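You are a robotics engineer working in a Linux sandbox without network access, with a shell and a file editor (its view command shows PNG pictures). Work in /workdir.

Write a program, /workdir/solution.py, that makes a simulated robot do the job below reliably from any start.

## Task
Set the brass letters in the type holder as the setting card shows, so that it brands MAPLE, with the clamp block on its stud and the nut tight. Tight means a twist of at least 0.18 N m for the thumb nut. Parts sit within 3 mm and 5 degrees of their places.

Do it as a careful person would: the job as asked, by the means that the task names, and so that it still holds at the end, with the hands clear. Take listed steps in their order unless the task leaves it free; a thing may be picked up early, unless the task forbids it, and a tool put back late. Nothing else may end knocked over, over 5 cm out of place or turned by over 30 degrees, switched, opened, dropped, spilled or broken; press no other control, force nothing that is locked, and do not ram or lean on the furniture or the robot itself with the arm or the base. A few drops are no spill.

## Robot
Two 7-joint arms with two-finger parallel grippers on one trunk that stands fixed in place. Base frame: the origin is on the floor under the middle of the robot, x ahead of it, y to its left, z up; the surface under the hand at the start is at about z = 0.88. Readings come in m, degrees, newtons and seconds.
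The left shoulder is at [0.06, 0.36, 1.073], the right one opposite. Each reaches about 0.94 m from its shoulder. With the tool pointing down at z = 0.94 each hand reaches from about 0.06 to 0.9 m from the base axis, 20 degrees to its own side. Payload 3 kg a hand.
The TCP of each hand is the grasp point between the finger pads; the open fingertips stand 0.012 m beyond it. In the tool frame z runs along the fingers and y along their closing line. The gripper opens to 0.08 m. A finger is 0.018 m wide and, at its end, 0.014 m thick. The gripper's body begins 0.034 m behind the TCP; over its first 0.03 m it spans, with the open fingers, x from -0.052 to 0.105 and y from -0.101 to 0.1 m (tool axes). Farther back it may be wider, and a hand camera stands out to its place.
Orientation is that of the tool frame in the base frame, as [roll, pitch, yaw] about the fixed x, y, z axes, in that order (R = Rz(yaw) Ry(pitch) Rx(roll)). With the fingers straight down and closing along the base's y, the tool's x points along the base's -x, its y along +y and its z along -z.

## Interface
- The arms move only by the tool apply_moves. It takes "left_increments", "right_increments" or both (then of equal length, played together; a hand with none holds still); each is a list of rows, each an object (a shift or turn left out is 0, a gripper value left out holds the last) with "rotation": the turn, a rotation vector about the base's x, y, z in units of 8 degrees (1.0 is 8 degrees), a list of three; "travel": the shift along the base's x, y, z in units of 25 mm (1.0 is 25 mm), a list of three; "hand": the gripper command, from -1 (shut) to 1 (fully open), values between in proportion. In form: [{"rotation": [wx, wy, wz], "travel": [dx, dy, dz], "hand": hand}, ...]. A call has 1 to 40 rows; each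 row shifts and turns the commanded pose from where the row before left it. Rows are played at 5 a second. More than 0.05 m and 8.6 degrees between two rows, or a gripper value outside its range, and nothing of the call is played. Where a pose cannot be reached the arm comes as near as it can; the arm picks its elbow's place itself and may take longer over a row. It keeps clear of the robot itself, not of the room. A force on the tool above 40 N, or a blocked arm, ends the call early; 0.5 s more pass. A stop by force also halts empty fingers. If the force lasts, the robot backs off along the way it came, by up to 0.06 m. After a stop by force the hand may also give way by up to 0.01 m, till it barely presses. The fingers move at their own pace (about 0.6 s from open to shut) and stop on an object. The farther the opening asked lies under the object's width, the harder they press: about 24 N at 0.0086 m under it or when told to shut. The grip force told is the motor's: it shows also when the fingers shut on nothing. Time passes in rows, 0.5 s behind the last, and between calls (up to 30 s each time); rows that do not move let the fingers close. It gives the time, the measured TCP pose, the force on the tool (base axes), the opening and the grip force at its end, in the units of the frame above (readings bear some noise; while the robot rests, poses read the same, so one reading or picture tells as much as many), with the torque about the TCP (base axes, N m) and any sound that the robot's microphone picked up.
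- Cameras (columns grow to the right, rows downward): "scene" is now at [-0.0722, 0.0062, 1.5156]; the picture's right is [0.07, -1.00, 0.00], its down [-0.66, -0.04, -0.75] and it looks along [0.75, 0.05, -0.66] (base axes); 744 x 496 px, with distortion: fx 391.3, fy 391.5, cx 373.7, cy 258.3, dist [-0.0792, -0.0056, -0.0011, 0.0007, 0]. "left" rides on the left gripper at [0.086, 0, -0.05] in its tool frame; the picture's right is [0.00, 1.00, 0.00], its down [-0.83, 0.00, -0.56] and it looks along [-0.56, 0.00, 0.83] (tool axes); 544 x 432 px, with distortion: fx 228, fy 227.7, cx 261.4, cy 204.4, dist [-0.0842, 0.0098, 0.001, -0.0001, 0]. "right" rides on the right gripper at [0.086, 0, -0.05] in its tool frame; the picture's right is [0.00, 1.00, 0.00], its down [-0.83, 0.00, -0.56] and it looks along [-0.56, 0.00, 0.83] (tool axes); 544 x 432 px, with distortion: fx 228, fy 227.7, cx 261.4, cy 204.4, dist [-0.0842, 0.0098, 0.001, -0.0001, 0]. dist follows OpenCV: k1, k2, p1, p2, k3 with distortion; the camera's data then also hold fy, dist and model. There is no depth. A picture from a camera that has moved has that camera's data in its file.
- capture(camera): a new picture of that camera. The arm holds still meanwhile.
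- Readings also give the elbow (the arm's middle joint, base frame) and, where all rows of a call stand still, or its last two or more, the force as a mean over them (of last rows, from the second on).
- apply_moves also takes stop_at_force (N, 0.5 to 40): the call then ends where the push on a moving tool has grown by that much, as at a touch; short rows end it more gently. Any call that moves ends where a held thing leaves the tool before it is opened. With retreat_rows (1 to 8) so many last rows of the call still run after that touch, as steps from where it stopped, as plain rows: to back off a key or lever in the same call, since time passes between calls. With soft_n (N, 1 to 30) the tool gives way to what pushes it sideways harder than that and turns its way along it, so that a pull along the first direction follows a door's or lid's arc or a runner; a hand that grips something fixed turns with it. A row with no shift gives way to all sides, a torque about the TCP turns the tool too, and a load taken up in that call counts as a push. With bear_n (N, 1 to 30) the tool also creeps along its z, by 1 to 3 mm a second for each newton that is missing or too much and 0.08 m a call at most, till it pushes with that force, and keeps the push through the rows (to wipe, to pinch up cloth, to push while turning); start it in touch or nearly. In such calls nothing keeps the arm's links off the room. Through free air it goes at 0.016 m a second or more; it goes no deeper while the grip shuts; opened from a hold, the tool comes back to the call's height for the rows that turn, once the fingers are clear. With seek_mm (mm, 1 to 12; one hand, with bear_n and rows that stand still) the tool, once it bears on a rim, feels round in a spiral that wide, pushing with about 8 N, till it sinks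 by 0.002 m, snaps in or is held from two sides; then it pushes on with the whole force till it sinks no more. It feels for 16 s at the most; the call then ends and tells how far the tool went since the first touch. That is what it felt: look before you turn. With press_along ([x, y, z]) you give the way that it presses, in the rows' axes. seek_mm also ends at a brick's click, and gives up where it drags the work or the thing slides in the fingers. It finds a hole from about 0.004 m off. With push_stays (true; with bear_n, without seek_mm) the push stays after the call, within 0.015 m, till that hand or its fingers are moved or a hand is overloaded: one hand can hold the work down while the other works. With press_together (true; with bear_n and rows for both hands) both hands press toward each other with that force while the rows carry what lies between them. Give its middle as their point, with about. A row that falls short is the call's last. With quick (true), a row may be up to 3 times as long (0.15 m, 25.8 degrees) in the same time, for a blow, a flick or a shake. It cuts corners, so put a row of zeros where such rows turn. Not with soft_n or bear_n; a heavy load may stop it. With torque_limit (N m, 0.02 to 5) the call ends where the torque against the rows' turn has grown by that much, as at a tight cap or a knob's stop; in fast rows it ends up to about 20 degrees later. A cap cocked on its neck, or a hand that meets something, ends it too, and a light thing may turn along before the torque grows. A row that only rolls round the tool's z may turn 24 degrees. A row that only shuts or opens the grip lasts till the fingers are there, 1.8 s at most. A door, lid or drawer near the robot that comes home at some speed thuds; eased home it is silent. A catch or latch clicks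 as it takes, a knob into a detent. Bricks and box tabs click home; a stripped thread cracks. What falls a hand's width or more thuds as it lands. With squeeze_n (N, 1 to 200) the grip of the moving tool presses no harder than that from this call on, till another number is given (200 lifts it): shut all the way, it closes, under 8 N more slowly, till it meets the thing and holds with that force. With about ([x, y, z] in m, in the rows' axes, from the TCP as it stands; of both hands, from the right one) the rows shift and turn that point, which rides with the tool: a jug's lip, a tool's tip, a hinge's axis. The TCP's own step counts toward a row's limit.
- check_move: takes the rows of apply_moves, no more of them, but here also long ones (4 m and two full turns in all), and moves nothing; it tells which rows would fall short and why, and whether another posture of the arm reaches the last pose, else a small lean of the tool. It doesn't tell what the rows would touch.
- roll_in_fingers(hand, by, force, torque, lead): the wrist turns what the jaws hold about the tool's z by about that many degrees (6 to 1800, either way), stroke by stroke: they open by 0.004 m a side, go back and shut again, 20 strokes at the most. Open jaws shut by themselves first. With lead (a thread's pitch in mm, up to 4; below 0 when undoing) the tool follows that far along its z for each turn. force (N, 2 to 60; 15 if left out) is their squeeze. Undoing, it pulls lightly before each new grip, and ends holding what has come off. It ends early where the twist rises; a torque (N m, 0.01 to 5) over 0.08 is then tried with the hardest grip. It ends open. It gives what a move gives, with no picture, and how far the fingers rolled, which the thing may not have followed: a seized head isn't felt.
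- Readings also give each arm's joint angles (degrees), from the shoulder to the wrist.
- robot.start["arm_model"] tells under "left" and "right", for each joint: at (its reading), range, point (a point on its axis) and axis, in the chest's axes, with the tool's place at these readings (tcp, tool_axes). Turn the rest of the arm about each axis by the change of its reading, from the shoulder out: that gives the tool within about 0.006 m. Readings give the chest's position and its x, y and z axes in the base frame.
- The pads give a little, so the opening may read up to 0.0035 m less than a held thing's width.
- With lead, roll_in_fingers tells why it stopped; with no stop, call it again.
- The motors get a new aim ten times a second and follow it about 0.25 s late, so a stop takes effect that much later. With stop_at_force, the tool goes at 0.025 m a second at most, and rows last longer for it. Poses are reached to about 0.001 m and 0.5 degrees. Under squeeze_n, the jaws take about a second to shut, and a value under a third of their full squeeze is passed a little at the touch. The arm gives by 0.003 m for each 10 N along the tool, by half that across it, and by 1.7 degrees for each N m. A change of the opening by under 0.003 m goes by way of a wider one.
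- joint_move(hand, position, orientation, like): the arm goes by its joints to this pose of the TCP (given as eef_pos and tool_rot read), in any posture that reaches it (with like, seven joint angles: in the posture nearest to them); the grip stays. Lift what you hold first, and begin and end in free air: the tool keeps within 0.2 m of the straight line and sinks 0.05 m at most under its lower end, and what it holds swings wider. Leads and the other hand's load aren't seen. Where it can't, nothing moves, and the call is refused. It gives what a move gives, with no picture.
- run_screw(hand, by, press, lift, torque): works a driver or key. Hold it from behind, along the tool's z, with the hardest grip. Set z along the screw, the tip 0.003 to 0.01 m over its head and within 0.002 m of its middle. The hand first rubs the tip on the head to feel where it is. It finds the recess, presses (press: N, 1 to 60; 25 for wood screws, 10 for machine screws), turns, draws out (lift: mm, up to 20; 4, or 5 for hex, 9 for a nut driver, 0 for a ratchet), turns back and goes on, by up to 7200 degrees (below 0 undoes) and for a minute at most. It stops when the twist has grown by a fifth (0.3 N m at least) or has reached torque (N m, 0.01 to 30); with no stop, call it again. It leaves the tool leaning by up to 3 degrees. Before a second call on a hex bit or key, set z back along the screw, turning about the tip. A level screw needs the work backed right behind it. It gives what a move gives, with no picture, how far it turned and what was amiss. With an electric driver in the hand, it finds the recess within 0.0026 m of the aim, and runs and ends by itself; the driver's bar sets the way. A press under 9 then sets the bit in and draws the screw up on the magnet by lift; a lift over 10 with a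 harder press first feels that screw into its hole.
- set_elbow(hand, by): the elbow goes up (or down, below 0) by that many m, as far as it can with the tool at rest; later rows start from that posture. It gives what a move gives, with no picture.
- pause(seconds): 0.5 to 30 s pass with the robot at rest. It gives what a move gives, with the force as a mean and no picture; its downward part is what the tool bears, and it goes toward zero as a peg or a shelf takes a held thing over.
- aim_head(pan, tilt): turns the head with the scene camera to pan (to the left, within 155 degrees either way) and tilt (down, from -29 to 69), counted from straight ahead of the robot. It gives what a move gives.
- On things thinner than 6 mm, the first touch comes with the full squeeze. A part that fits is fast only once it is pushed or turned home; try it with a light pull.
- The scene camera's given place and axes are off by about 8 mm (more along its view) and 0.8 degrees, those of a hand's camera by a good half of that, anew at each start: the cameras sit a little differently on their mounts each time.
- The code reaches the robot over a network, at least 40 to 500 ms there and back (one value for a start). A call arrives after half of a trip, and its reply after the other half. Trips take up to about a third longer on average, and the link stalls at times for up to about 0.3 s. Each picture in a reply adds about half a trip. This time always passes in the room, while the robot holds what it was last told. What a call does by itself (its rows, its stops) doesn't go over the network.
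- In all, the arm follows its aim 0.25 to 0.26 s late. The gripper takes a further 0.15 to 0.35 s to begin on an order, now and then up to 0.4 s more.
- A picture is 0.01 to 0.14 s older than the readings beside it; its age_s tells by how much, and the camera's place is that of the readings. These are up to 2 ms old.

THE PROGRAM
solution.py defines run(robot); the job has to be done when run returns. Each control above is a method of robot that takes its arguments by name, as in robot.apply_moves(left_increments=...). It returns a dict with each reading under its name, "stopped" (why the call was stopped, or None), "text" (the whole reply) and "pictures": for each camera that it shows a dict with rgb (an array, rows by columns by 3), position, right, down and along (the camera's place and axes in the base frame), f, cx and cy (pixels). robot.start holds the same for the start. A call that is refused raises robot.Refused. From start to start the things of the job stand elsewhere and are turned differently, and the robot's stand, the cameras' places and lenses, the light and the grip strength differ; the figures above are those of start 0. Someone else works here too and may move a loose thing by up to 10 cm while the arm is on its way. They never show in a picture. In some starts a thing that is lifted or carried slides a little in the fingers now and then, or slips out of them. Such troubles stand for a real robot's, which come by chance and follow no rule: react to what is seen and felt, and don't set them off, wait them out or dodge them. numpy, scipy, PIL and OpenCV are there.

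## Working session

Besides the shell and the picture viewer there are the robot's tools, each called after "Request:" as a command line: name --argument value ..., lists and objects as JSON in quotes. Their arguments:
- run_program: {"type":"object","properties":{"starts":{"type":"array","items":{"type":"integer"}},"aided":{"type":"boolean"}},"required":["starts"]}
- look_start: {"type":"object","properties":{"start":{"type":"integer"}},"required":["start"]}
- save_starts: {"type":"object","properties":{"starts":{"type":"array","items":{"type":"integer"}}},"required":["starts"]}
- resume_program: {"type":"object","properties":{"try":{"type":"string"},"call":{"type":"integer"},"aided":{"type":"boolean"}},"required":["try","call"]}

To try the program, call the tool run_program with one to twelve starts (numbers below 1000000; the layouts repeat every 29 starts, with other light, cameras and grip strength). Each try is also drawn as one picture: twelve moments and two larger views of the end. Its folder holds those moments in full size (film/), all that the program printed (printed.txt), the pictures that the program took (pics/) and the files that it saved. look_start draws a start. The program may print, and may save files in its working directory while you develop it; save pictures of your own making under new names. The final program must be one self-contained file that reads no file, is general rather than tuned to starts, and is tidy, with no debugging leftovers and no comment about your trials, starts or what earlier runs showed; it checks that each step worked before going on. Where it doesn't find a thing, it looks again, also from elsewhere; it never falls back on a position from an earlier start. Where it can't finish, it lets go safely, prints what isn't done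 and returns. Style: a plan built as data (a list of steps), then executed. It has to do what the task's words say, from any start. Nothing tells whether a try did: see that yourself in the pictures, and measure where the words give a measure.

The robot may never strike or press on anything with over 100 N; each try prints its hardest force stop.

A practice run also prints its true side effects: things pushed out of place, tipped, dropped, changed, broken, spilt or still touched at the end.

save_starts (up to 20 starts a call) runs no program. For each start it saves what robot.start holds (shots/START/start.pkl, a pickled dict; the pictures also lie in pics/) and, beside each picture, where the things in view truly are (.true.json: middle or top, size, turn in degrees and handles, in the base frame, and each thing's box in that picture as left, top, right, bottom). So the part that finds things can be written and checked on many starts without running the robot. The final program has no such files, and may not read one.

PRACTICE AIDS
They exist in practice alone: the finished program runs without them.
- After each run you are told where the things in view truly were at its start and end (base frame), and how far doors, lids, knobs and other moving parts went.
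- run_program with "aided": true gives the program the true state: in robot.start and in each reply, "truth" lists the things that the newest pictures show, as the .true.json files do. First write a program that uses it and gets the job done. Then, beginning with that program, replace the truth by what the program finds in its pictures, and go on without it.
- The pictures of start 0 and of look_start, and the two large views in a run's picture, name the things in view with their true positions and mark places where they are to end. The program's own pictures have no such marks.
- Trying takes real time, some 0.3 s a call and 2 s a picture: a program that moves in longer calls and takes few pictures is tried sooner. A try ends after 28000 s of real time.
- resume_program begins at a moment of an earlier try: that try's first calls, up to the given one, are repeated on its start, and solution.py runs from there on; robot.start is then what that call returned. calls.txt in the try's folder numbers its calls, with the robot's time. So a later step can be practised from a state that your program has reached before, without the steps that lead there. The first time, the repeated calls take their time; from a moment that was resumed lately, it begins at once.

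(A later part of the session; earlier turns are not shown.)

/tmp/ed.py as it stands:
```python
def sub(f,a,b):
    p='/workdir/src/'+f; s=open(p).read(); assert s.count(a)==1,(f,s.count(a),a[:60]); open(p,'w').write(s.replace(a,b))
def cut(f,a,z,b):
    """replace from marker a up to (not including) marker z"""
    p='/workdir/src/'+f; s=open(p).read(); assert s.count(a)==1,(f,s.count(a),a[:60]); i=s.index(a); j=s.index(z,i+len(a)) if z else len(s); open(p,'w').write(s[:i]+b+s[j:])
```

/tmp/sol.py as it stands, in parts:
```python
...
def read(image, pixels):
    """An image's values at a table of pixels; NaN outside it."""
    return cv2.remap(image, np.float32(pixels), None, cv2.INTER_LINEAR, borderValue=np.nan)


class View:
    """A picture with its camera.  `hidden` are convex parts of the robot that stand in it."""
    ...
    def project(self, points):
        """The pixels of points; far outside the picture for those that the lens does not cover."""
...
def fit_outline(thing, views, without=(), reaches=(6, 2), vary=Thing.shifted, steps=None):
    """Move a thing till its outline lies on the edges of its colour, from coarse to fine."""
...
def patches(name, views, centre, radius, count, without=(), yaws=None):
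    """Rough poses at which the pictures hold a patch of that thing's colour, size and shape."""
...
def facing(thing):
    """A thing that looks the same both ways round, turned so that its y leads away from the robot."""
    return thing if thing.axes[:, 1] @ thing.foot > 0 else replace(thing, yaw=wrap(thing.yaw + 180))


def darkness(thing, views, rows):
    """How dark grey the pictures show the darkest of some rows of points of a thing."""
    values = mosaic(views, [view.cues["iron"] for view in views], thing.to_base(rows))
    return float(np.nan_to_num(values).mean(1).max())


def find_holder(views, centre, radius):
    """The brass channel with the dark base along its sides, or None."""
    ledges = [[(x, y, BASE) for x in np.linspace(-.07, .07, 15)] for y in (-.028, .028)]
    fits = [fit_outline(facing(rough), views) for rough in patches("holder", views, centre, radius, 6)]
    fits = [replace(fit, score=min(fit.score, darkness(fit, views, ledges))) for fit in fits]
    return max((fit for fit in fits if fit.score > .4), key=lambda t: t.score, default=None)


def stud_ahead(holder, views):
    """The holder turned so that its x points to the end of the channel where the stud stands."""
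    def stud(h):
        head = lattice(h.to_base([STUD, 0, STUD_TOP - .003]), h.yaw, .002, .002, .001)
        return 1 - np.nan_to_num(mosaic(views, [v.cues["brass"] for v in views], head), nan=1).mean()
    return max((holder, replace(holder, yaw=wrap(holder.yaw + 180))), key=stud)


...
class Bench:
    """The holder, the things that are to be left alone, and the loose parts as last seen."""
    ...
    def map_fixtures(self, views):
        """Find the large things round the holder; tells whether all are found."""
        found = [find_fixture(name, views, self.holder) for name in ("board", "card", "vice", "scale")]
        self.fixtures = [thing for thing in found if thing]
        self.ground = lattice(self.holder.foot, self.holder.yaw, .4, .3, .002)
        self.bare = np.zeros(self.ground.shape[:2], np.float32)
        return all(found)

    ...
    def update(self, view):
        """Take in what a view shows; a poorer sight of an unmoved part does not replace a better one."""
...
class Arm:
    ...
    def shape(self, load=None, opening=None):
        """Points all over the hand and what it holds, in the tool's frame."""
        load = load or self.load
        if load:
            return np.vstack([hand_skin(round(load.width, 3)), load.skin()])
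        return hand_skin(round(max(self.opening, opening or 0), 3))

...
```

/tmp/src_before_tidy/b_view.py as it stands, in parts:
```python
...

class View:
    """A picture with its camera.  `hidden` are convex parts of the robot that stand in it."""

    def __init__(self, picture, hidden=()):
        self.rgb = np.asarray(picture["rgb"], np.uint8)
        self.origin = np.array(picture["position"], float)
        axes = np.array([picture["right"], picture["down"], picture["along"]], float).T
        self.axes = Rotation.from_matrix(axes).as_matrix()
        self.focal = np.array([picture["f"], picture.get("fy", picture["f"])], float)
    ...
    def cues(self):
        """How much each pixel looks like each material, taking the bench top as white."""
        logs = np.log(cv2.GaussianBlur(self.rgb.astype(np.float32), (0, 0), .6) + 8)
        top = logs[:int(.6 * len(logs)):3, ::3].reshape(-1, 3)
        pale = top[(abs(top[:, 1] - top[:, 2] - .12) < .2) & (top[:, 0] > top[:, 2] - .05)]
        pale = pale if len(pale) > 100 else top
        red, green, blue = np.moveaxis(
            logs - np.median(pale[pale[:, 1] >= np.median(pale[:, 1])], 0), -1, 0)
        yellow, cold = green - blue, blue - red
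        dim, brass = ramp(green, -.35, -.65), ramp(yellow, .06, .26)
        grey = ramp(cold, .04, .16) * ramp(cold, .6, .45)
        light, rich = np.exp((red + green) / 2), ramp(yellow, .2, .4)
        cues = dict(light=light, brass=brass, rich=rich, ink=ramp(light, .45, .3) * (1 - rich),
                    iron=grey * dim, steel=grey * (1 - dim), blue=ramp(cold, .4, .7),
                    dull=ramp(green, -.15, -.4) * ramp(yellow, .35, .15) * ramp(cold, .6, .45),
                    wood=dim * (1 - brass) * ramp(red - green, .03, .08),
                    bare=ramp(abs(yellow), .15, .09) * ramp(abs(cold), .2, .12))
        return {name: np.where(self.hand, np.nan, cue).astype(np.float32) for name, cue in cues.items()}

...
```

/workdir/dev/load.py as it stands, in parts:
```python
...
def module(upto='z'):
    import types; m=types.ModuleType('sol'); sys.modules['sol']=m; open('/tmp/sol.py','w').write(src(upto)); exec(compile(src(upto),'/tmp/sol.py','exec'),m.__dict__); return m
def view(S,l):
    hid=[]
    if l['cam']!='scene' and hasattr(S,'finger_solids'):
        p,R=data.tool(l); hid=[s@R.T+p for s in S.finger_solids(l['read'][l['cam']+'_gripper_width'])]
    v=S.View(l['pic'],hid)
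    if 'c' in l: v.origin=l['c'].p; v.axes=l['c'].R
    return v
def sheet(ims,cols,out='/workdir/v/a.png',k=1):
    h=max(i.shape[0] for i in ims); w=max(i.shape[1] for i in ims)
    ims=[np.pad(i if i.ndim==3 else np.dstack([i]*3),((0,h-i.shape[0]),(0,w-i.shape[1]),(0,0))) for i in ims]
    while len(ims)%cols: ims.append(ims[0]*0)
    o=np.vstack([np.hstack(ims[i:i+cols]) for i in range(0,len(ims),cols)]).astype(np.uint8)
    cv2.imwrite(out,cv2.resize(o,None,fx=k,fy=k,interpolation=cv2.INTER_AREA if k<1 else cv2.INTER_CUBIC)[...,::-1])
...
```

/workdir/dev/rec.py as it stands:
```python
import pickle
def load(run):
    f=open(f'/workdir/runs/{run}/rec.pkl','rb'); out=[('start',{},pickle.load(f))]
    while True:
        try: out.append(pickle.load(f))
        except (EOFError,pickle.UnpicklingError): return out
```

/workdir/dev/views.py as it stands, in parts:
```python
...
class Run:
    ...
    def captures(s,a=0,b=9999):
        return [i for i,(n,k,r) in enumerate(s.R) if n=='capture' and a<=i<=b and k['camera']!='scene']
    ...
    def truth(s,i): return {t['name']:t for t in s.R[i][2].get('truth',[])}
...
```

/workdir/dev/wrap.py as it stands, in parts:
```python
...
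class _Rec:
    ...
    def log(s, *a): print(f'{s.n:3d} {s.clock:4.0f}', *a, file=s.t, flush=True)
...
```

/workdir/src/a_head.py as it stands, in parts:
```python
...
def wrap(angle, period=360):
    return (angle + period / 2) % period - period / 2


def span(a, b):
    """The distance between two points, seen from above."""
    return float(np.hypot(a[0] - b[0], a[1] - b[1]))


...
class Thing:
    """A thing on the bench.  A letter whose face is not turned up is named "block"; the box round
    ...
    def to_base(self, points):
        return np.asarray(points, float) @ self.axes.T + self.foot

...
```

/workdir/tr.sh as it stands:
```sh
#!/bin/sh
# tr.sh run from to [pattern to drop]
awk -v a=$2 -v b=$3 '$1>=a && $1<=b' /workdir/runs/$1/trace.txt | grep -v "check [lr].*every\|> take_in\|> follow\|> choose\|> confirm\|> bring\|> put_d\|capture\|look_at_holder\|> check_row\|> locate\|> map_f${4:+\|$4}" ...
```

Request:
run_program --starts '[58,62,66,68,73,77]' --aided true

```text
start 58: the program ran to its end; ended at 1257 s after 709 calls; force stops 0; side effects: none; picture: runs/028_start58/film.png
truly, at the start (base frame, m): letter e type middle [0.761, 0.023, 0.893], turned -90.0 degrees; letter l type middle [0.759, -0.18, 0.893], turned 84.0 degrees; letter p type middle [0.634, 0.138, 0.893], turned -88.0 degrees; letter a type middle [0.537, 0.038, 0.893], turned -76.0 degrees; letter m type middle [0.765, 0.183, 0.893], turned -175.0 degrees; clamp block middle [0.583, -0.17, 0.886], turned -134.0 degrees; thumb nut middle [0.57, -0.104, 0.887], turned 133.0 degrees; setting card middle [0.666, 0.266, 0.922], turned -79.0 degrees; vice jaw middle [0.54, -0.3, 0.95], slid to 0.0 (shut 0.0, open 0.08); vice screw bar middle [0.465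, -0.3, 0.926], turned to 0.0 degrees (shut 0.0, open 200.0); letter s type middle [0.72, -0.063, 0.901], turned -88.0 degrees; type holder middle [0.605, 0.02, 0.903], turned -90.0 degrees; letter h type middle [0.72, 0.081, 0.901], turned -92.0 degrees; bare ash butter board middle [0.865, 0.245, 0.886], turned 0.0 degrees; type board middle [0.72, -0.015, 0.884], turned -90.0 degrees; bench scale tare button middle [0.834, -0.155, 0.899], slid to -0.0 (shut 0.0, open 0.002)
truly, at the end (base frame, m): letter e type middle [0.606, 0.085, 0.915], turned -91.0 degrees; letter l type middle [0.605, 0.07, 0.915], turned -91.0 degrees; letter p type middle [0.605, 0.054, 0.915], turned -91.0 degrees; letter a type middle [0.605, 0.035, 0.915], turned -91.0 degrees; letter m type middle [0.605, 0.014, 0.915], turned -91.0 degrees; clamp block middle [0.604, -0.024, 0.908], turned -91.0 degrees; thumb nut middle [0.604, -0.033, 0.921], turned -93.0 degrees; vice screw bar middle [0.465, -0.3, 0.926], turned to 0.0 degrees (shut 0.0, open 200.0); vice jaw middle [0.54, -0.3, 0.95], slid to 0.0 (shut 0.0, open 0.08)
truly, parts that move: vice jaw slides from 0 (shut) to 80 (open) mm: 0 at the start, 0 to 0 on the way, 0 at the end; vice screw bar turns from 0 (shut) to 200 (open) degrees: 0 at the start, 0 to 0 on the way, 0 at the end; bench scale tare button slides from 0 (shut) to 2 (open) mm: -0 at the start, -0 to -0 on the way, -0 at the end; wax drawer slides from 0 (shut) to 330 (open) mm: 0 at the start, 0 to 0 on the way, 0 at the end; abrasives drawer slides from 0 (shut) to 330 (open) mm: 0 at the start, 0 to 0 on the way, 0 at the end
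DROP L 85 0.022
Hitch: dropped.
DROP nut 375 0.036
Hitch: dropped.
held 409 nut [-0.2 -0.5 -0.2] tilt 180
Hitch: the nut was upside down.
Done.
nut yaw 27 74 !8 !3 !0 -1 -2 -2
last seen E[0,0,0] L[0,-1,0] P[0,-1,0] A[1,0,0] M[0,0,0] clamp[1,0,0] nut[1,0,0]
calls 709 clock 1256 cpu 121

start 62: the program ran to its end; ended at 202 s after 99 calls; force stops 0; side effects: none; picture: runs/028_start62/film.png
truly, at the start (base frame, m): letter e type middle [0.825, -0.031, 0.891], turned -93.0 degrees; letter l type middle [0.811, 0.209, 0.893], turned 95.0 degrees; letter p type middle [0.82, 0.13, 0.893], turned 62.0 degrees; letter a type middle [0.613, -0.108, 0.893], turned 129.0 degrees; letter m type middle [0.711, -0.044, 0.891], turned 178.0 degrees; clamp block middle [0.673, -0.164, 0.886], turned 178.0 degrees; thumb nut middle [0.717, 0.018, 0.887], turned 1.0 degrees; vice jaw middle [0.59, -0.3, 0.95], slid to 0.0 (shut 0.0, open 0.08); vice screw bar middle [0.515, -0.3, 0.926], turned to 0.0 degrees (shut 0.0, open 200.0); setting card middle [0.674, 0.245, 0.922], turned -88.0 degrees; letter s type middle [0.77, -0.063, 0.901], turned -88.0 degrees; type holder middle [0.655, 0.02, 0.903], turned -90.0 degrees; pasteboard care card middle [0.855, -0.3, 0.88], turned -86.0 degrees; type board middle [0.77, -0.015, 0.884], turned -90.0 degrees; bench scale tare button middle [0.884, -0.155, 0.899], slid to -0.0 (shut 0.0, open 0.002); letter h type middle [0.77, 0.081, 0.901], turned -92.0 degrees
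truly, at the end (base frame, m): letter e type middle [0.825, -0.031, 0.891], turned -93.0 degrees; letter l type middle [0.811, 0.209, 0.893], turned 95.0 degrees; letter p type middle [0.82, 0.13, 0.893], turned 62.0 degrees; letter a type middle [0.613, -0.108, 0.893], turned 129.0 degrees; letter m type middle [0.711, -0.044, 0.891], turned 178.0 degrees; clamp block middle [0.673, -0.164, 0.886], turned 178.0 degrees; thumb nut middle [0.717, 0.018, 0.887], turned 1.0 degrees; vice screw bar middle [0.515, -0.3, 0.926], turned to 0.0 degrees (shut 0.0, open 200.0)
truly, parts that move: vice jaw slides from 0 (shut) to 80 (open) mm: 0 at the start, 0 to 0 on the way, 0 at the end; vice screw bar turns from 0 (shut) to 200 (open) degrees: 0 at the start, 0 to 0 on the way, 0 at the end; bench scale tare button slides from 0 (shut) to 2 (open) mm: -0 at the start, -0 to -0 on the way, -0 at the end; wax drawer slides from 0 (shut) to 330 (open) mm: 0 at the start, 0 to 0 on the way, 0 at the end
Hitch: the hands' cameras do not find the type holder.
Hitch: the hands' cameras do not find the type holder.
Hitch: the hands' cameras do not find the type holder.
Not done: find the holder and the parts; set the letter E; check the letter E; set the letter L; check the letter L; set the letter P; check the letter P; set the letter A; check the letter A; set the letter M; check the letter M; put the clamp block on its stud; check the clamp block; start the nut on the stud; tighten the nut; look the work over.
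nut yaw 0
last seen E[116,170,-22] L[-140,156,-22] P[-77,165,-22] A[142,-42,-22] M[57,56,-22] clamp[140,18,-22] nut[-51,62,-34]
calls 99 clock 202 cpu 13

start 66: the program ran to its end; ended at 1116 s after 605 calls; force stops 0; side effects: none; picture: runs/028_start66/film.png
truly, at the start (base frame, m): letter e type middle [0.765, 0.129, 0.901], turned -109.0 degrees; letter l type middle [0.814, -0.115, 0.893], turned -118.0 degrees; letter p type middle [0.725, 0.07, 0.893], turned -102.0 degrees; letter a type middle [0.787, -0.022, 0.901], turned -157.0 degrees; letter m type middle [0.719, -0.012, 0.893], turned -109.0 degrees; clamp block middle [0.705, -0.111, 0.886], turned -156.0 degrees; thumb nut middle [0.628, -0.129, 0.887], turned -6.0 degrees; vice jaw middle [0.59, -0.3, 0.95], slid to 0.0 (shut 0.0, open 0.08); vice screw bar middle [0.515, -0.3, 0.926], turned to 0.0 degrees (shut 0.0, open 200.0); setting card middle [0.663, 0.237, 0.922], turned -93.0 degrees; type holder middle [0.655, 0.02, 0.903], turned -90.0 degrees; letter h type middle [0.775, 0.073, 0.901], turned -93.0 degrees; letter s type middle [0.773, -0.071, 0.901], turned -89.0 degrees
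truly, at the end (base frame, m): letter e type middle [0.655, 0.085, 0.915], turned -91.0 degrees; letter l type middle [0.655, 0.07, 0.915], turned -91.0 degrees; letter p type middle [0.655, 0.054, 0.915], turned -91.0 degrees; letter a type middle [0.655, 0.035, 0.915], turned -91.0 degrees; letter m type middle [0.655, 0.014, 0.915], turned -91.0 degrees; clamp block middle [0.654, -0.022, 0.908], turned -91.0 degrees; thumb nut middle [0.654, -0.033, 0.921], turned 5.0 degrees; vice screw bar middle [0.515, -0.3, 0.926], turned to 0.0 degrees (shut 0.0, open 200.0)
truly, parts that move: vice jaw slides from 0 (shut) to 80 (open) mm: 0 at the start, 0 to 0 on the way, 0 at the end; vice screw bar turns from 0 (shut) to 200 (open) degrees: 0 at the start, 0 to 0 on the way, 0 at the end; bench scale tare button slides from 0 (shut) to 2 (open) mm: -0 at the start, -0 to -0 on the way, -0 at the end; wax drawer slides from 0 (shut) to 330 (open) mm: 0 at the start, 0 to 0 on the way, 0 at the end; abrasives drawer slides from 0 (shut) to 330 (open) mm: 0 at the start, 0 to 0 on the way, 0 at the end
held 106 L [-0.5 -0.1  2.8] tilt 2
DROP A 196 0.062
Hitch: dropped.
DROP clamp 302 0.037
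Hitch: dropped.
Done.
nut yaw 27 183 !111 !111 !102 !96 !96 !96
last seen E[1,-1,0] L[0,-1,0] P[0,-1,0] A[1,0,0] M[0,0,0] clamp[-1,0,0] nut[1,0,0]
calls 605 clock 1116 cpu 102

start 68: the program ran to its end; ended at 1058 s after 505 calls; force stops 0; side effects: none; picture: runs/028_start68/film.png
truly, at the start (base frame, m): letter e type middle [0.437, -0.06, 0.893], turned 141.0 degrees; letter l type middle [0.666, 0.092, 0.893], turned -110.0 degrees; letter p type middle [0.503, 0.304, 0.893], turned -80.0 degrees; letter a type middle [0.557, -0.078, 0.893], turned -103.0 degrees; letter m type middle [0.55, -0.026, 0.893], turned -179.0 degrees; clamp block middle [0.49, -0.056, 0.886], turned -74.0 degrees; thumb nut middle [0.466, 0.003, 0.887], turned -26.0 degrees; vice jaw middle [0.44, -0.2, 0.95], slid to 0.0 (shut 0.0, open 0.08); type holder middle [0.505, 0.12, 0.903], turned -90.0 degrees; letter h type middle [0.62, 0.181, 0.901], turned -92.0 degrees; pasteboard care card middle [0.705, -0.2, 0.88], turned -86.0 degrees; setting card middle [0.604, 0.366, 0.922], turned -72.0 degrees; bench scale tare button middle [0.734, -0.055, 0.899], slid to -0.0 (shut 0.0, open 0.002); vice screw bar middle [0.365, -0.2, 0.926], turned to 0.0 degrees (shut 0.0, open 200.0); rubber stamp middle [0.83, -0.15, 0.919], turned -90.0 degrees; type board middle [0.62, 0.085, 0.884], turned -90.0 degrees
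truly, at the end (base frame, m): letter e type middle [0.505, 0.185, 0.915], turned -90.0 degrees; letter l type middle [0.505, 0.169, 0.915], turned -90.0 degrees; letter p type middle [0.505, 0.153, 0.915], turned -90.0 degrees; letter a type middle [0.506, 0.135, 0.915], turned -90.0 degrees; letter m type middle [0.506, 0.113, 0.915], turned -90.0 degrees; clamp block middle [0.506, 0.077, 0.908], turned -90.0 degrees; thumb nut middle [0.506, 0.067, 0.921], turned 0.0 degrees
truly, parts that move: vice jaw slides from 0 (shut) to 80 (open) mm: 0 at the start, 0 to 0 on the way, 0 at the end; bench scale tare button slides from 0 (shut) to 2 (open) mm: -0 at the start, -0 to -0 on the way, -0 at the end; vice screw bar turns from 0 (shut) to 200 (open) degrees: 0 at the start, 0 to 0 on the way, 0 at the end; wax drawer slides from 0 (shut) to 330 (open) mm: 0 at the start, 0 to 0 on the way, 0 at the end; abrasives drawer slides from 0 (shut) to 330 (open) mm: 0 at the start, 0 to 0 on the way, 0 at the end
DROP P 124 0.056
Hitch: dropped.
DROP M 231 0.035
Hitch: dropped.
Done.
nut yaw 27 167 !96 !93 !91 !91 !90 !90
last seen E[1,-1,0] L[1,-1,0] P[1,-1,0] A[0,0,0] M[1,0,0] clamp[0,0,0] nut[0,0,0]
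calls 505 clock 1058 cpu 72

start 73: the program ran to its end; ended at 1321 s after 736 calls; force stops 0; side effects: none; picture: runs/028_start73/film.png
truly, at the start (base frame, m): letter e type middle [0.619, 0.165, 0.893], turned 96.0 degrees; letter l type middle [0.618, 0.116, 0.893], turned -97.0 degrees; letter p type middle [0.528, -0.177, 0.893], turned -39.0 degrees; letter a type middle [0.523, -0.093, 0.89], turned 9.0 degrees; letter m type middle [0.517, -0.057, 0.893], turned 78.0 degrees; clamp block middle [0.477, -0.172, 0.886], turned -119.0 degrees; thumb nut middle [0.412, -0.13, 0.887], turned 115.0 degrees; vice jaw middle [0.39, -0.3, 0.95], slid to 0.0 (shut 0.0, open 0.08); pasteboard care card middle [0.655, -0.3, 0.88], turned -86.0 degrees; bench scale tare button middle [0.684, -0.155, 0.899], slid to -0.0 (shut 0.0, open 0.002); setting card middle [0.516, 0.26, 0.922], turned -97.0 degrees; rubber stamp middle [0.78, -0.25, 0.919], turned -90.0 degrees; ink pad middle [0.774, -0.365, 0.887], turned -90.0 degrees; letter s type middle [0.57, -0.063, 0.901], turned -88.0 degrees; bare ash butter board middle [0.715, 0.245, 0.886], turned 0.0 degrees; letter h type middle [0.57, 0.081, 0.901], turned -92.0 degrees
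truly, at the end (base frame, m): letter e type middle [0.455, 0.086, 0.915], turned -91.0 degrees; letter l type middle [0.455, 0.07, 0.915], turned -91.0 degrees; letter p type middle [0.455, 0.054, 0.915], turned -91.0 degrees; letter a type middle [0.455, 0.036, 0.915], turned -91.0 degrees; letter m type middle [0.455, 0.014, 0.915], turned -91.0 degrees; clamp block middle [0.454, -0.023, 0.908], turned -91.0 degrees; thumb nut middle [0.454, -0.032, 0.921], turned 67.0 degrees; vice jaw middle [0.39, -0.3, 0.95], slid to 0.0 (shut 0.0, open 0.08); vice screw bar middle [0.315, -0.3, 0.926], turned to 0.0 degrees (shut 0.0, open 200.0)
truly, parts that move: vice jaw slides from 0 (shut) to 80 (open) mm: 0 at the start, 0 to 0 on the way, 0 at the end; bench scale tare button slides from 0 (shut) to 2 (open) mm: -0 at the start, -0 to -0 on the way, -0 at the end; vice screw bar turns from 0 (shut) to 200 (open) degrees: 0 at the start, 0 to 0 on the way, 0 at the end; dial turns from 0 (shut) to 355 (open) degrees: 0 at the start, 0 to 0 on the way, 0 at the end; wax drawer slides from 0 (shut) to 330 (open) mm: 0 at the start, 0 to 0 on the way, 0 at the end; abrasives drawer slides from 0 (shut) to 330 (open) mm: 0 at the start, 0 to 0 on the way, 0 at the end
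DROP E 75 0.017
Hitch: dropped.
DROP nut 430 0.031
Hitch: dropped.
held 466 nut [-0.2 -0.2 -0.3] tilt 180
Hitch: the nut was upside down.
Done.
nut yaw 27 242 !171 !173 !161 !158 !158 !158
last seen E[0,0,0] L[1,0,0] P[1,0,0] A[0,1,0] M[1,1,0] clamp[1,1,0] nut[0,1,0]
calls 736 clock 1321 cpu 135

start 77: the program ran to its end; ended at 1196 s after 664 calls; force stops 0; side effects: none; picture: runs/028_start77/film.png
truly, at the start (base frame, m): letter e type middle [0.619, 0.076, 0.901], turned 77.0 degrees; letter l type middle [0.51, 0.244, 0.893], turned -155.0 degrees; letter p type middle [0.57, 0.08, 0.893], turned 40.0 degrees; letter a type middle [0.439, 0.031, 0.893], turned 53.0 degrees; letter m type middle [0.664, 0.264, 0.893], turned -87.0 degrees; clamp block middle [0.478, -0.061, 0.886], turned -162.0 degrees; thumb nut middle [0.527, 0.001, 0.887], turned -153.0 degrees; setting card middle [0.532, 0.379, 0.922], turned -71.0 degrees; vice jaw middle [0.44, -0.2, 0.95], slid to 0.0 (shut 0.0, open 0.08); letter s type middle [0.629, -0.011, 0.901], turned -88.0 degrees; type board middle [0.629, 0.037, 0.884], turned -90.0 degrees; vice screw bar middle [0.365, -0.2, 0.926], turned to 0.0 degrees (shut 0.0, open 200.0); bench scale tare button middle [0.734, -0.055, 0.899], slid to -0.0 (shut 0.0, open 0.002); type holder middle [0.505, 0.12, 0.903], turned -90.0 degrees; letter h type middle [0.629, 0.133, 0.901], turned -92.0 degrees; pasteboard care card middle [0.705, -0.2, 0.88], turned -86.0 degrees
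truly, at the end (base frame, m): letter e type middle [0.505, 0.186, 0.915], turned -89.0 degrees; letter l type middle [0.505, 0.171, 0.915], turned -89.0 degrees; letter p type middle [0.505, 0.155, 0.915], turned -89.0 degrees; letter a type middle [0.505, 0.136, 0.915], turned -89.0 degrees; letter m type middle [0.506, 0.115, 0.915], turned -89.0 degrees; clamp block middle [0.506, 0.079, 0.908], turned -89.0 degrees; thumb nut middle [0.506, 0.068, 0.921], turned -155.0 degrees; setting card middle [0.532, 0.379, 0.922], turned -71.0 degrees
truly, parts that move: vice jaw slides from 0 (shut) to 80 (open) mm: 0 at the start, 0 to 0 on the way, 0 at the end; vice screw bar turns from 0 (shut) to 200 (open) degrees: 0 at the start, 0 to 0 on the way, 0 at the end; bench scale tare button slides from 0 (shut) to 2 (open) mm: -0 at the start, -0 to -0 on the way, -0 at the end; abrasives drawer slides from 0 (shut) to 330 (open) mm: 0 at the start, 0 to 0 on the way, 0 at the end; wax drawer slides from 0 (shut) to 330 (open) mm: 0 at the start, 0 to 0 on the way, 0 at the end
DROP P 110 0.013
Hitch: dropped.
held 242 A [0.3 0.  2.9] tilt 1
DROP M 268 0.026
Hitch: dropped.
Hitch: the M does not sit right.
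Done.
nut yaw 27 17 !-56 !-56 !-61 !-63 !-65 !-66
last seen E[0,0,0] L[0,0,0] P[0,0,0] A[0,-1,0] M[0,0,0] clamp[-1,-1,0] nut[0,-1,0]
calls 664 clock 1196 cpu 118
```

```bash
cd /workdir; W=170 ./tr.sh 028_start62 0 36; cat dev/views.py; cat /tmp/t14.py
```

```text
 1 1 apply l 3 [.58,.2713,1.1963] [-180.0,.0,180.0] F [-.1,.9,-.9] M -.01 w .0801 .2 
 2 5 apply l 17 [.2986,.578,1.1665] [-180.0,.0,180.0] F [.0,.0,.3] M .01 w .0801 .0 
 3 7 apply r 3 [.586,-.2336,1.1403] [180.0,.0,-180.0] F [.2,.2,.1] M -.01 w .0798 .1 
 4 11 apply r 18 [.3004,-.5807,1.1684] [180.0,.0,-180.0] F [-.4,-.2,-.4] M -.02 w .0798 .1 
 5 11 > calibrate left
 7 19 apply l 26 [.6744,.1136,1.1243] [-179.8,15.0,-178.9] F [-.1,.6,.3] M .0 w .0801 .2 
 10 22 apply l 10 [.7163,.0911,1.0008] [180.0,.1,-136.4] F [.5,.3,.4] M -.01 w .0801 .0 
 13 24 apply l 3 [.7164,.0915,1.0061] [180.0,.1,-136.4] F [.0,.0,.8] M -.02 w .0801 .0 
 14 27 apply l 9 [.666,.0532,1.0292] [-179.9,.2,-179.0] F [-.9,-.5,-.1] M .0 w .0801 .1 
 17 32 apply l 18 [.667,.0022,1.0005] [-179.9,.1,73.9] F [-.5,.5,-.3] M -.02 w .0801 .1 
 18 32 < calibrate [-.0041,.0012,.0044,.0022,.0038,-.0053]
 18 32 > calibrate right
 19 35 apply l 5 [.6669,.0046,1.0811] [-179.9,.1,73.9] F [-.2,-.5,.1] M .03 w .0801 .1 
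 20 41 apply l 26 [.2979,.5785,1.1668] [179.8,.1,-179.9] F [-1.8,.2,.1] M .01 w .0801 .1 
 22 48 apply r 27 [.675,-.0865,1.124] [180.0,14.9,-178.7] F [.3,-.2,.1] M .0 w .0798 .1 
 25 51 apply r 10 [.7184,-.0624,1.0006] [179.9,-.1,138.2] F [-.9,.3,-.4] M -.02 w .0798 .1 
 28 53 apply r 3 [.7181,-.0622,1.0058] [179.9,-.1,138.2] F [.7,.6,-.2] M .02 w .0798 .0 
 29 56 apply r 9 [.6699,-.0279,1.029] [-179.9,-.2,-178.9] F [.8,.1,.1] M -.01 w .0798 .0 
 32 61 apply r 18 [.6648,.0233,1.0002] [180.0,-.2,-71.9] F [.5,-.6,.1] M -.02 w .0798 .2 
 33 61 < calibrate [.0002,.0016,.0026,.0055,-.0013,-.0051]
 33 61 > recover
 34 65 apply r 5 [.6657,.0229,1.0806] [180.0,-.2,-71.9] F [-.5,-.7,.3] M .04 w .0798 .0 
 35 71 apply r 27 [.2963,-.5801,1.1678] [-179.9,.1,-179.9] F [.6,.5,-.2] M .01 w .0798 .0 
 36 71 > calibrate left
import re, numpy as np, rec
class Run:
    def __init__(s,S,run):
        s.S=S; s.R=rec.load(run); s.name=run
        s.err={}; side=None
        for l in open(f'/workdir/runs/{run}/trace.txt'):
            if '> calibrate' in l: side=l.split()[-1]
            if '< calibrate' in l: s.err[side]=np.array(eval(l[l.index('['):]))
            if '< map_fixtures' in l:
                s.fix=[S.Thing(n,np.array(eval(p)),float(y)) for n,p,y in re.findall(r'(\w+)(\[[-\d., ]+\]) (-?[\d.]+)',l)]
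        class Rb: start=s.R[0][2]
        s.robot=Rb()
    def captures(s,a=0,b=9999):
        return [i for i,(n,k,r) in enumerate(s.R) if n=='capture' and a<=i<=b and k['camera']!='scene']
    def view(s,i):
        n,k,r=s.R[i]; side=k['camera']; arm=s.S.Arm(s.robot,side); arm.camera_error=s.err.get(side,np.zeros(6))
        arm.reply=next(q for m,kk,q in s.R[i::-1] if isinstance(q,dict) and side+'_eef_pos' in q)
        s.robot.capture=lambda camera: r
        return arm.snap()
    def truth(s,i): return {t['name']:t for t in s.R[i][2].get('truth',[])}
    def bench(s):
        b=s.S.Bench(s.fix[0]); b.fixtures=s.fix[1:]; b.ground=s.S.lattice(b.holder.foot,b.holder.yaw,.4,.3,.002); b.bare=np.zeros(b.ground.shape[:2],np.float32); return b
import sys; sys.path.insert(0,'dev')
import rec, load, numpy as np
ims=[]
for a in sys.argv[1:]:
    run,*cs=a.split(':'); R=rec.load(run)
    for c in cs:
        i=max(i for i,(n,k,r) in enumerate(R) if n=='capture' and i<=int(c)); ims.append(R[i][2]['pictures'][R[i][1]['camera']]['rgb'][:340])
load.sheet(ims,3)
```

```bash
cd /workdir; cat > /tmp/t30.py <<'E'
import sys; sys.path.insert(0,'dev')
import load, views, numpy as np, cv2
S=load.module(); R=views.Run(S,'028_start62')
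V=[R.view(c) for c in R.captures(0,33)]
H=S.Thing('holder',np.array([.655,.02,.88]),-90)
ledges = [[(x, y, S.BASE) for x in np.linspace(-.07, .07, 15)] for y in (-.028, .028)]
for rough in S.patches('holder',V,H.foot,.15,6):
    f=S.fit_outline(S.facing(rough),V); print(np.round(rough.foot,3),rough.yaw,round(rough.score,2),np.round(f.foot,4),round(f.yaw,1),round(f.score,2),round(S.darkness(f,V,ledges),2))
print('true',S.fit_outline(H,V).score,S.darkness(H,V,ledges))
print([round(S.darkness(H,[v],ledges),2) for v in V],[round(S.fit_outline(H,[v]).score,2) for v in V])
ims=[]
for v in (V[2],V[6]):
    c=v.cues; o=np.nan_to_num(np.dstack([c['brass'],c['iron'],c['blue']]))*255
    ims+=[v.rgb[:340],o[:340]]
load.sheet(ims,2)
E
python /tmp/t30.py
```

```text
[0.655 0.024 0.88 ] 90 0.52 [0.6553 0.02   0.88  ] -90.2 0.31 0.58
true 0.30582711812903063 0.5450257658958435
[0.84, 0.41, 0.33, 0.71, 1.0, 0.87, 1.0, 1.0] [0.31, 0.2, 0.16, 0.26, 0.63, 0.75, 0.55, 0.69]
```

View /workdir/v/a.png

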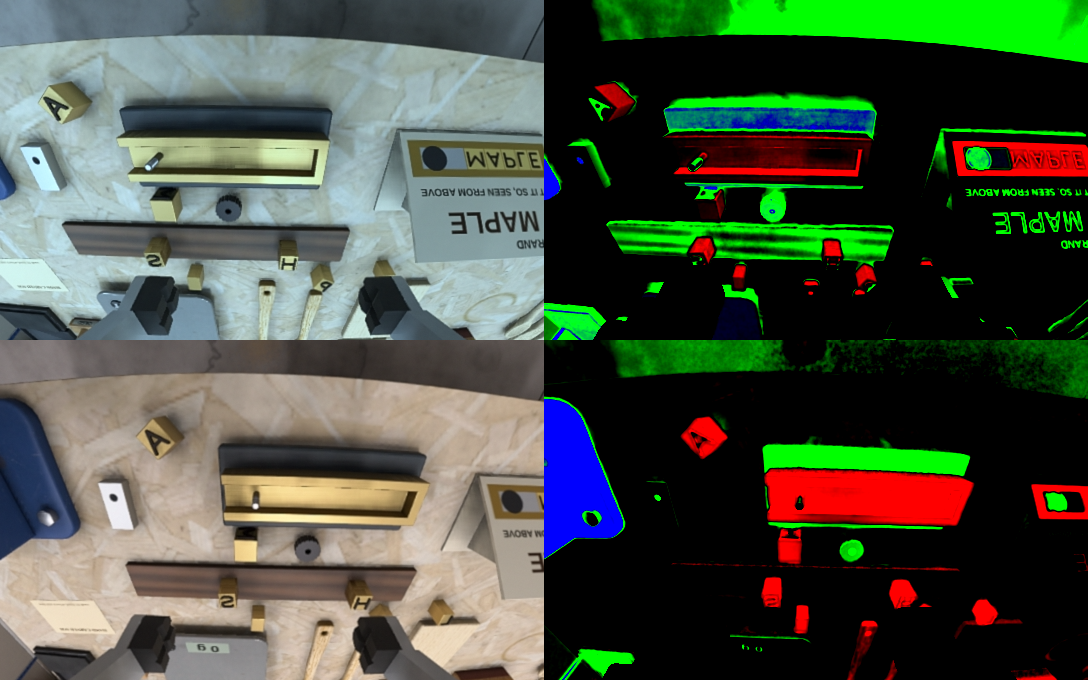

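```bash
cd /workdir; cat > /tmp/t31.py <<'E'
import sys,glob,os,pickle; sys.path.insert(0,'dev')
import load, rec, numpy as np, cv2
S=load.module(); out=[]; seen=set()
def add(tag,pic,H):
    v=S.View(pic); logs=np.log(cv2.GaussianBlur(v.rgb.astype(np.float32),(0,0),.6)+8)
    P=np.array([(x,y,0) for x in np.arange(-.14,.22,.006) for y in np.arange(-.07,.075,.006) if abs(x)>.1 or abs(y)>.05])
    px=v.project(H.to_base(P)); val=S.read(logs,px[None])[0]; ok=(px[:,0]>1)&(px[:,0]<logs.shape[1]-2)&(px[:,1]>1)&(px[:,1]<logs.shape[0]*(.6 if tag[1]!='scene' else 1)-2)
    w=None
    if ok.sum()>200:
        val=val[ok]; w=np.median(val[val[:,1]>=np.percentile(val[:,1],40)],0)
    out.append((tag,logs[::3,::3].astype(np.float16),w))
for d in sorted(glob.glob('runs/0*_start*'))[::-1]:
    run=os.path.basename(d); st=run.split('start')[1]
    if not os.path.exists(d+'/rec.pkl') or st in seen: continue
    try: R=rec.load(run)
    except Exception: continue
    T=[t for n,k,r in R if isinstance(r,dict) for t in r.get('truth') or [] if t['name']=='type holder']
    if not T or len(R)<90: continue
    seen.add(st); H=S.Thing('holder',np.array([*T[0]['centre'][:2],.88]),T[0]['yaw'])
    C=[(i,k['camera'],r['pictures'][k['camera']]) for i,(n,k,r) in enumerate(R) if n=='capture']
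    for i,cam,pic in C[:12]+C[12::3]: add((run,cam,i),pic,H)
pickle.dump(out,open('/tmp/white.pkl','wb')); print(len(out),len(seen))
E
python /tmp/t31.py; cat > /tmp/t32.py <<'E'
import pickle,numpy as np,collections,cv2
D=pickle.load(open('/tmp/white.pkl','rb')); G=collections.defaultdict(list)
ch=lambda w:np.array([w[1]-w[2],w[2]-w[0]])
for t,l,w in D:
    if w is not None: G[t[:2]].append(w)
ref={k:np.median(v,0) for k,v in G.items()}; C=np.array([ch(w) for w in ref.values()])
def old(l):
    top=l[:int(.6*len(l))].reshape(-1,3)
    pale=top[(abs(top[:,1]-top[:,2]-.12)<.2)&(top[:,0]>top[:,2]-.05)]; pale=pale if len(pale)>100 else top
    return np.median(pale[pale[:,1]>=np.median(pale[:,1])],0)
def mode(l,p=2,frac=.6,tol=.1):
    top=l[:int(frac*len(l))].reshape(-1,3); c=np.c_[top[:,1]-top[:,2],top[:,2]-top[:,0]]
    h,ex,ey=np.histogram2d(*c.T,40,[(-.3,.5),(-.55,.25+.1)],weights=np.exp(p*(top[:,1]-5)))
    i,j=np.unravel_index(cv2.GaussianBlur(h,(0,0),1.5).argmax(),h.shape)
    pale=top[np.hypot(c[:,0]-ex[i]-.01,c[:,1]-ey[j]-.011)<tol]
    return np.median(pale[pale[:,1]>=np.median(pale[:,1])],0)
def test(name,f):
    E=np.array([(*(ch(e)-ch(ref[t[:2]])),e[1]-(w if w is not None else ref[t[:2]])[1]) for t,l,w in D if t[:2] in ref for e in [f(l.astype(np.float32))]])
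    T=[t for t,l,w in D if t[:2] in ref]; m=np.abs(E[:,:2]).max(1)
    print(name,'med',np.round(np.median(E,0),3),'>.04',(m>.04).sum(),'>.08',(m>.08).sum(),'lum>.2',(abs(E[:,2])>.2).sum(),collections.Counter((t[0][4:],t[1]) for t,x in zip(T,m) if x>.06).most_common(7))
if __name__=='__main__':
    print(len(C),'yellow',np.round(np.percentile(C[:,0],[0,5,50,95,100]),2),'cold',np.round(np.percentile(C[:,1],[0,5,50,95,100]),2))
    test('old',old)
    for p in (1,2,3):
        for frac in (.6,1): test(f'mode{p} {frac}',lambda l:mode(l,p,frac))
E
python /tmp/t32.py
```

```text
1164 41
123 yellow [-0.01  0.05  0.09  0.15  0.16] cold [-0.29 -0.24 -0.14 -0.05  0.14]
old med [ 0.006 -0.008 -0.02 ] >.04 58 >.08 8 lum>.2 8 [(('start62', 'left'), 8), (('start73', 'left'), 6), (('start65', 'right'), 2), (('start47', 'left'), 1)]
mode1 0.6 med [ 0.    -0.     0.013] >.04 54 >.08 51 lum>.2 15 [(('start10', 'left'), 15), (('start47', 'left'), 4), (('start13', 'right'), 4), (('start40', 'right'), 3), (('start68', 'left'), 2), (('start65', 'right'), 2), (('start63', 'left'), 2)]
mode1 1 med [ 0.002 -0.002  0.013] >.04 76 >.08 67 lum>.2 15 [(('start47', 'left'), 6), (('start11', 'right'), 4), (('start13', 'right'), 4), (('start14', 'right'), 4), (('start5', 'right'), 4), (('start62', 'scene'), 3), (('start10', 'left'), 3)]
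mode2 0.6 med [ 0.    -0.     0.013] >.04 25 >.08 24 lum>.2 8 [(('start47', 'left'), 3), (('start13', 'right'), 3), (('start68', 'left'), 2), (('start63', 'left'), 2), (('start65', 'right'), 1), (('start38', 'left'), 1), (('start47', 'scene'), 1)]
mode2 1 med [ 0.002 -0.003  0.014] >.04 36 >.08 32 lum>.2 5 [(('start62', 'scene'), 3), (('start47', 'left'), 3), (('start11', 'right'), 2), (('start14', 'right'), 2), (('start77', 'scene'), 1), (('start73', 'scene'), 1), (('start68', 'scene'), 1)]
mode3 0.6 med [ 0.001 -0.     0.014] >.04 13 >.08 13 lum>.2 6 [(('start68', 'left'), 2), (('start65', 'right'), 1), (('start38', 'left'), 1), (('start47', 'scene'), 1), (('start47', 'left'), 1), (('start33', 'right'), 1), (('start9', 'left'), 1)]
mode3 1 med [ 0.002 -0.003  0.015] >.04 25 >.08 23 lum>.2 7 [(('start62', 'scene'), 3), (('start77', 'scene'), 1), (('start68', 'scene'), 1), (('start71', 'scene'), 1), (('start70', 'scene'), 1), (('start8', 'scene'), 1), (('start47', 'scene'), 1)]
```

```bash
cd /workdir; cat > /tmp/t33.py <<'E'
import sys; sys.path.insert(0,'/tmp')
from t32 import *
def A(l,q=50,tol=.12,n=2,frac=.6,q2=50):
    top=l[:int(frac*len(l))].reshape(-1,3); c=top[:,[1,2]]-top[:,[2,0]]
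    hue,reach=np.array([.09,-.1]),np.array([.22,.4])
    for k in range(n):
        pale=top[(abs(c-hue)<reach).all(1)]; pale=pale if len(pale)>100 else top
        w=np.median(pale[pale[:,1]>=np.percentile(pale[:,1],q if k==0 else q2)],0); hue,reach=ch(w),tol
    return w
for q in (50,70):
    test(f'q{q} n1',lambda l:A(l,q,n=1))
    for tol in (.1,.15): test(f'q{q} t{tol}',lambda l:A(l,q,tol))
E
python /tmp/t33.py | cut -c1-330
```

```text
q50 n1 med [ 0.006 -0.008 -0.026] >.04 42 >.08 0 lum>.2 6 [(('start65', 'right'), 2), (('start47', 'left'), 1)]
q50 t0.1 med [ 0.002 -0.003  0.007] >.04 17 >.08 1 lum>.2 5 [(('start71', 'scene'), 1), (('start65', 'right'), 1), (('start47', 'left'), 1), (('start19', 'left'), 1), (('start13', 'right'), 1), (('start12', 'left'), 1)]
q50 t0.15 med [ 0.003 -0.005 -0.011] >.04 17 >.08 0 lum>.2 4 [(('start65', 'right'), 1), (('start47', 'left'), 1), (('start13', 'right'), 1)]
q70 n1 med [-0.001  0.001  0.022] >.04 15 >.08 3 lum>.2 11 [(('start47', 'scene'), 1), (('start33', 'right'), 1), (('start18', 'scene'), 1), (('start13', 'right'), 1)]
q70 t0.1 med [ 0.002 -0.003  0.006] >.04 14 >.08 3 lum>.2 4 [(('start65', 'right'), 1), (('start47', 'scene'), 1), (('start47', 'left'), 1), (('start33', 'right'), 1), (('start13', 'right'), 1), (('start12', 'left'), 1)]
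q70 t0.15 med [ 0.003 -0.005 -0.011] >.04 20 >.08 0 lum>.2 4 [(('start65', 'right'), 1), (('start47', 'left'), 1), (('start33', 'right'), 1), (('start13', 'right'), 1)]
```

```bash
cd /workdir; python - <<'E'
import sys; sys.path.insert(0,'/tmp')
from ed import *
cut('b_view.py','        top = logs[:int(.6','        yellow, cold = ','''        red, green, blue = np.moveaxis(logs - white(logs[:int(.6 * len(logs)):3, ::3].reshape(-1, 3)), -1, 0)
''')
sub('b_view.py','''class View:''','''def white(logs):
    """The colour of the bench top, which is most of what is bright and pale among some pixels.
    Colours are logarithms, and their hues the steps from blue to green and from red to blue."""
    def hue(colour):
        return colour[..., [1, 2]] - colour[..., [2, 0]]

    usual = np.array([.09, -.1])
    for slack in ((.22, .4), .15):
        pale = logs[(abs(hue(logs) - usual) < slack).all(1)]
        pale = pale if len(pale) > 100 else logs
        colour = np.median(pale[pale[:, 1] >= np.median(pale[:, 1])], 0)
        usual = hue(colour)
    return colour


class View:''')
E
python /tmp/t30.py; cat > /tmp/t34.py <<'E'
# survey replay: holder, fixtures and loose parts against the truth
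import sys,glob,os; sys.path.insert(0,'dev')
import load, views, numpy as np
S=load.module()
for run in sys.argv[1:]:
    R=views.Run(S,run); last=next((int(l.split()[0]) for l in open(f'runs/{run}/trace.txt') if '< map_fixtures' in l),33)
    C=R.captures(0,last); V=[R.view(c) for c in C]; T={}
    for c in [0]+C: T.update(R.truth(c))
    h=T['type holder']; H=S.find_holder(V[:8],np.array(h['centre']),.15); H=S.stud_ahead(H,V[:8]); B=S.Bench(H); B.map_fixtures(V)
    print(run[4:],f'holder {H.score:.2f} {S.span(H.foot,h["centre"])*1000:.1f} {S.wrap(H.yaw-h["yaw"]):.1f}',*[f'{t.name[:2]}{t.score:.2f}' for t in B.fixtures],end=' | ')
    for v in V: B.update(v)
    for t in B.loose:
        q=min(T.values(),key=lambda q:S.span(q['centre'],t.foot)); print(f"{t.name[:2]}{t.score:.2f}/{S.span(q['centre'],t.foot)*1000:.0f}",end=' ')
    print()
E
python /tmp/t34.py 028_start62 028_start73 027_start65 025_start47
```

```text
[0.655 0.024 0.88 ] 90 0.77 [0.655  0.0195 0.88  ] -90.0 0.59 0.83
[ 0.766 -0.059  0.88 ] 165 0.34 [ 0.7703 -0.0716  0.88  ] -20.7 0.09 0.0
[0.78  0.094 0.88 ] 55 0.32 [0.7877 0.0985 0.88  ] -121.3 0.05 0.0
[ 0.624 -0.085  0.88 ] 65 0.29 [ 0.6332 -0.0767  0.88  ] -107.5 0.08 0.22
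true 0.591150640672253 0.8263779878616333
[1.0, 0.87, 1.0, 1.0, 1.0, 0.87, 1.0, 1.0] [0.55, 0.86, 0.52, 0.65, 0.64, 0.76, 0.55, 0.7]
start62 holder 0.59 0.5 0.0 bo0.47 ca0.88 vi0.43 sc0.42 | L0.76/1 P0.90/1 H0.95/0 S0.94/0 cl0.88/2 A0.96/1 bl0.73/1 bl0.75/1 nu0.67/1 
start73 holder 0.66 0.4 -0.0 bo0.49 ca0.87 vi0.36 sc0.31 | E0.85/1 L0.81/1 H0.93/0 S0.89/1 bl0.66/3 nu0.85/0 M0.98/0 P0.84/1 
start65 holder 0.70 0.1 0.1 bo0.56 ca0.88 vi0.33 sc0.32 | L0.91/1 H0.94/0 P0.95/0 M0.86/1 E0.97/0 S0.91/0 nu0.83/0 A0.97/1 cl0.88/1 
start47 holder 0.67 1.5 0.4 bo0.61 ca0.75 vi0.26 sc0.30 | P0.84/0 A0.93/0 L0.96/0 H0.94/1 S0.93/1 M0.94/0 E0.93/1 cl0.82/0 nu0.88/1 
```

View /workdir/v/a.png

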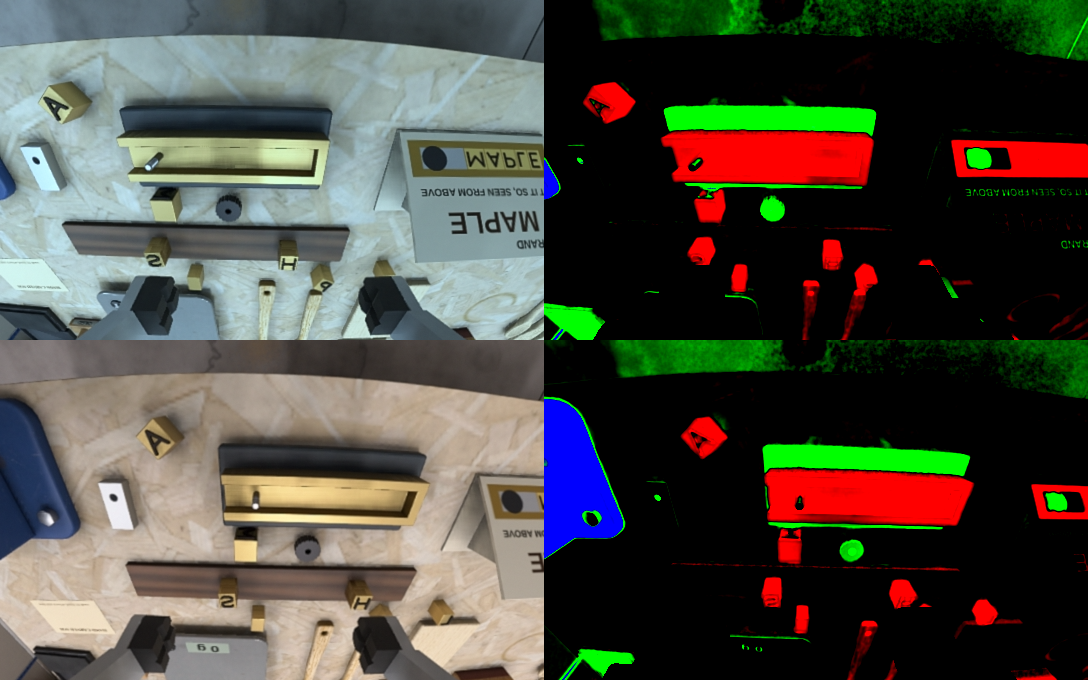

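Request:
save_starts --starts '[290,291,292,293,294,295,296,297,298,299,300,301,302,303,304,305,306,307,308,309]'

```text
shots/290: start.pkl, pics/000_scene.true.json, pics/000_right.true.json, pics/000_left.true.json
shots/291: start.pkl, pics/000_scene.true.json, pics/000_right.true.json, pics/000_left.true.json
shots/292: start.pkl, pics/000_scene.true.json, pics/000_right.true.json, pics/000_left.true.json
shots/293: start.pkl, pics/000_scene.true.json, pics/000_right.true.json, pics/000_left.true.json
shots/294: start.pkl, pics/000_scene.true.json, pics/000_right.true.json, pics/000_left.true.json
shots/295: start.pkl, pics/000_scene.true.json, pics/000_right.true.json, pics/000_left.true.json
shots/296: start.pkl, pics/000_scene.true.json, pics/000_right.true.json, pics/000_left.true.json
shots/297: start.pkl, pics/000_scene.true.json, pics/000_right.true.json, pics/000_left.true.json
shots/298: start.pkl, pics/000_scene.true.json, pics/000_right.true.json, pics/000_left.true.json
shots/299: start.pkl, pics/000_scene.true.json, pics/000_right.true.json, pics/000_left.true.json
shots/300: start.pkl, pics/000_scene.true.json, pics/000_right.true.json, pics/000_left.true.json
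shots/301: start.pkl, pics/000_scene.true.json, pics/000_right.true.json, pics/000_left.true.json
shots/302: start.pkl, pics/000_scene.true.json, pics/000_right.true.json, pics/000_left.true.json
shots/303: start.pkl, pics/000_scene.true.json, pics/000_right.true.json, pics/000_left.true.json
shots/304: start.pkl, pics/000_scene.true.json, pics/000_right.true.json, pics/000_left.true.json
shots/305: start.pkl, pics/000_scene.true.json, pics/000_right.true.json, pics/000_left.true.json
shots/306: start.pkl, pics/000_scene.true.json, pics/000_right.true.json, pics/000_left.true.json
shots/307: start.pkl, pics/000_scene.true.json, pics/000_right.true.json, pics/000_left.true.json
shots/308: start.pkl, pics/000_scene.true.json, pics/000_right.true.json, pics/000_left.true.json
shots/309: start.pkl, pics/000_scene.true.json, pics/000_right.true.json, pics/000_left.true.json
```

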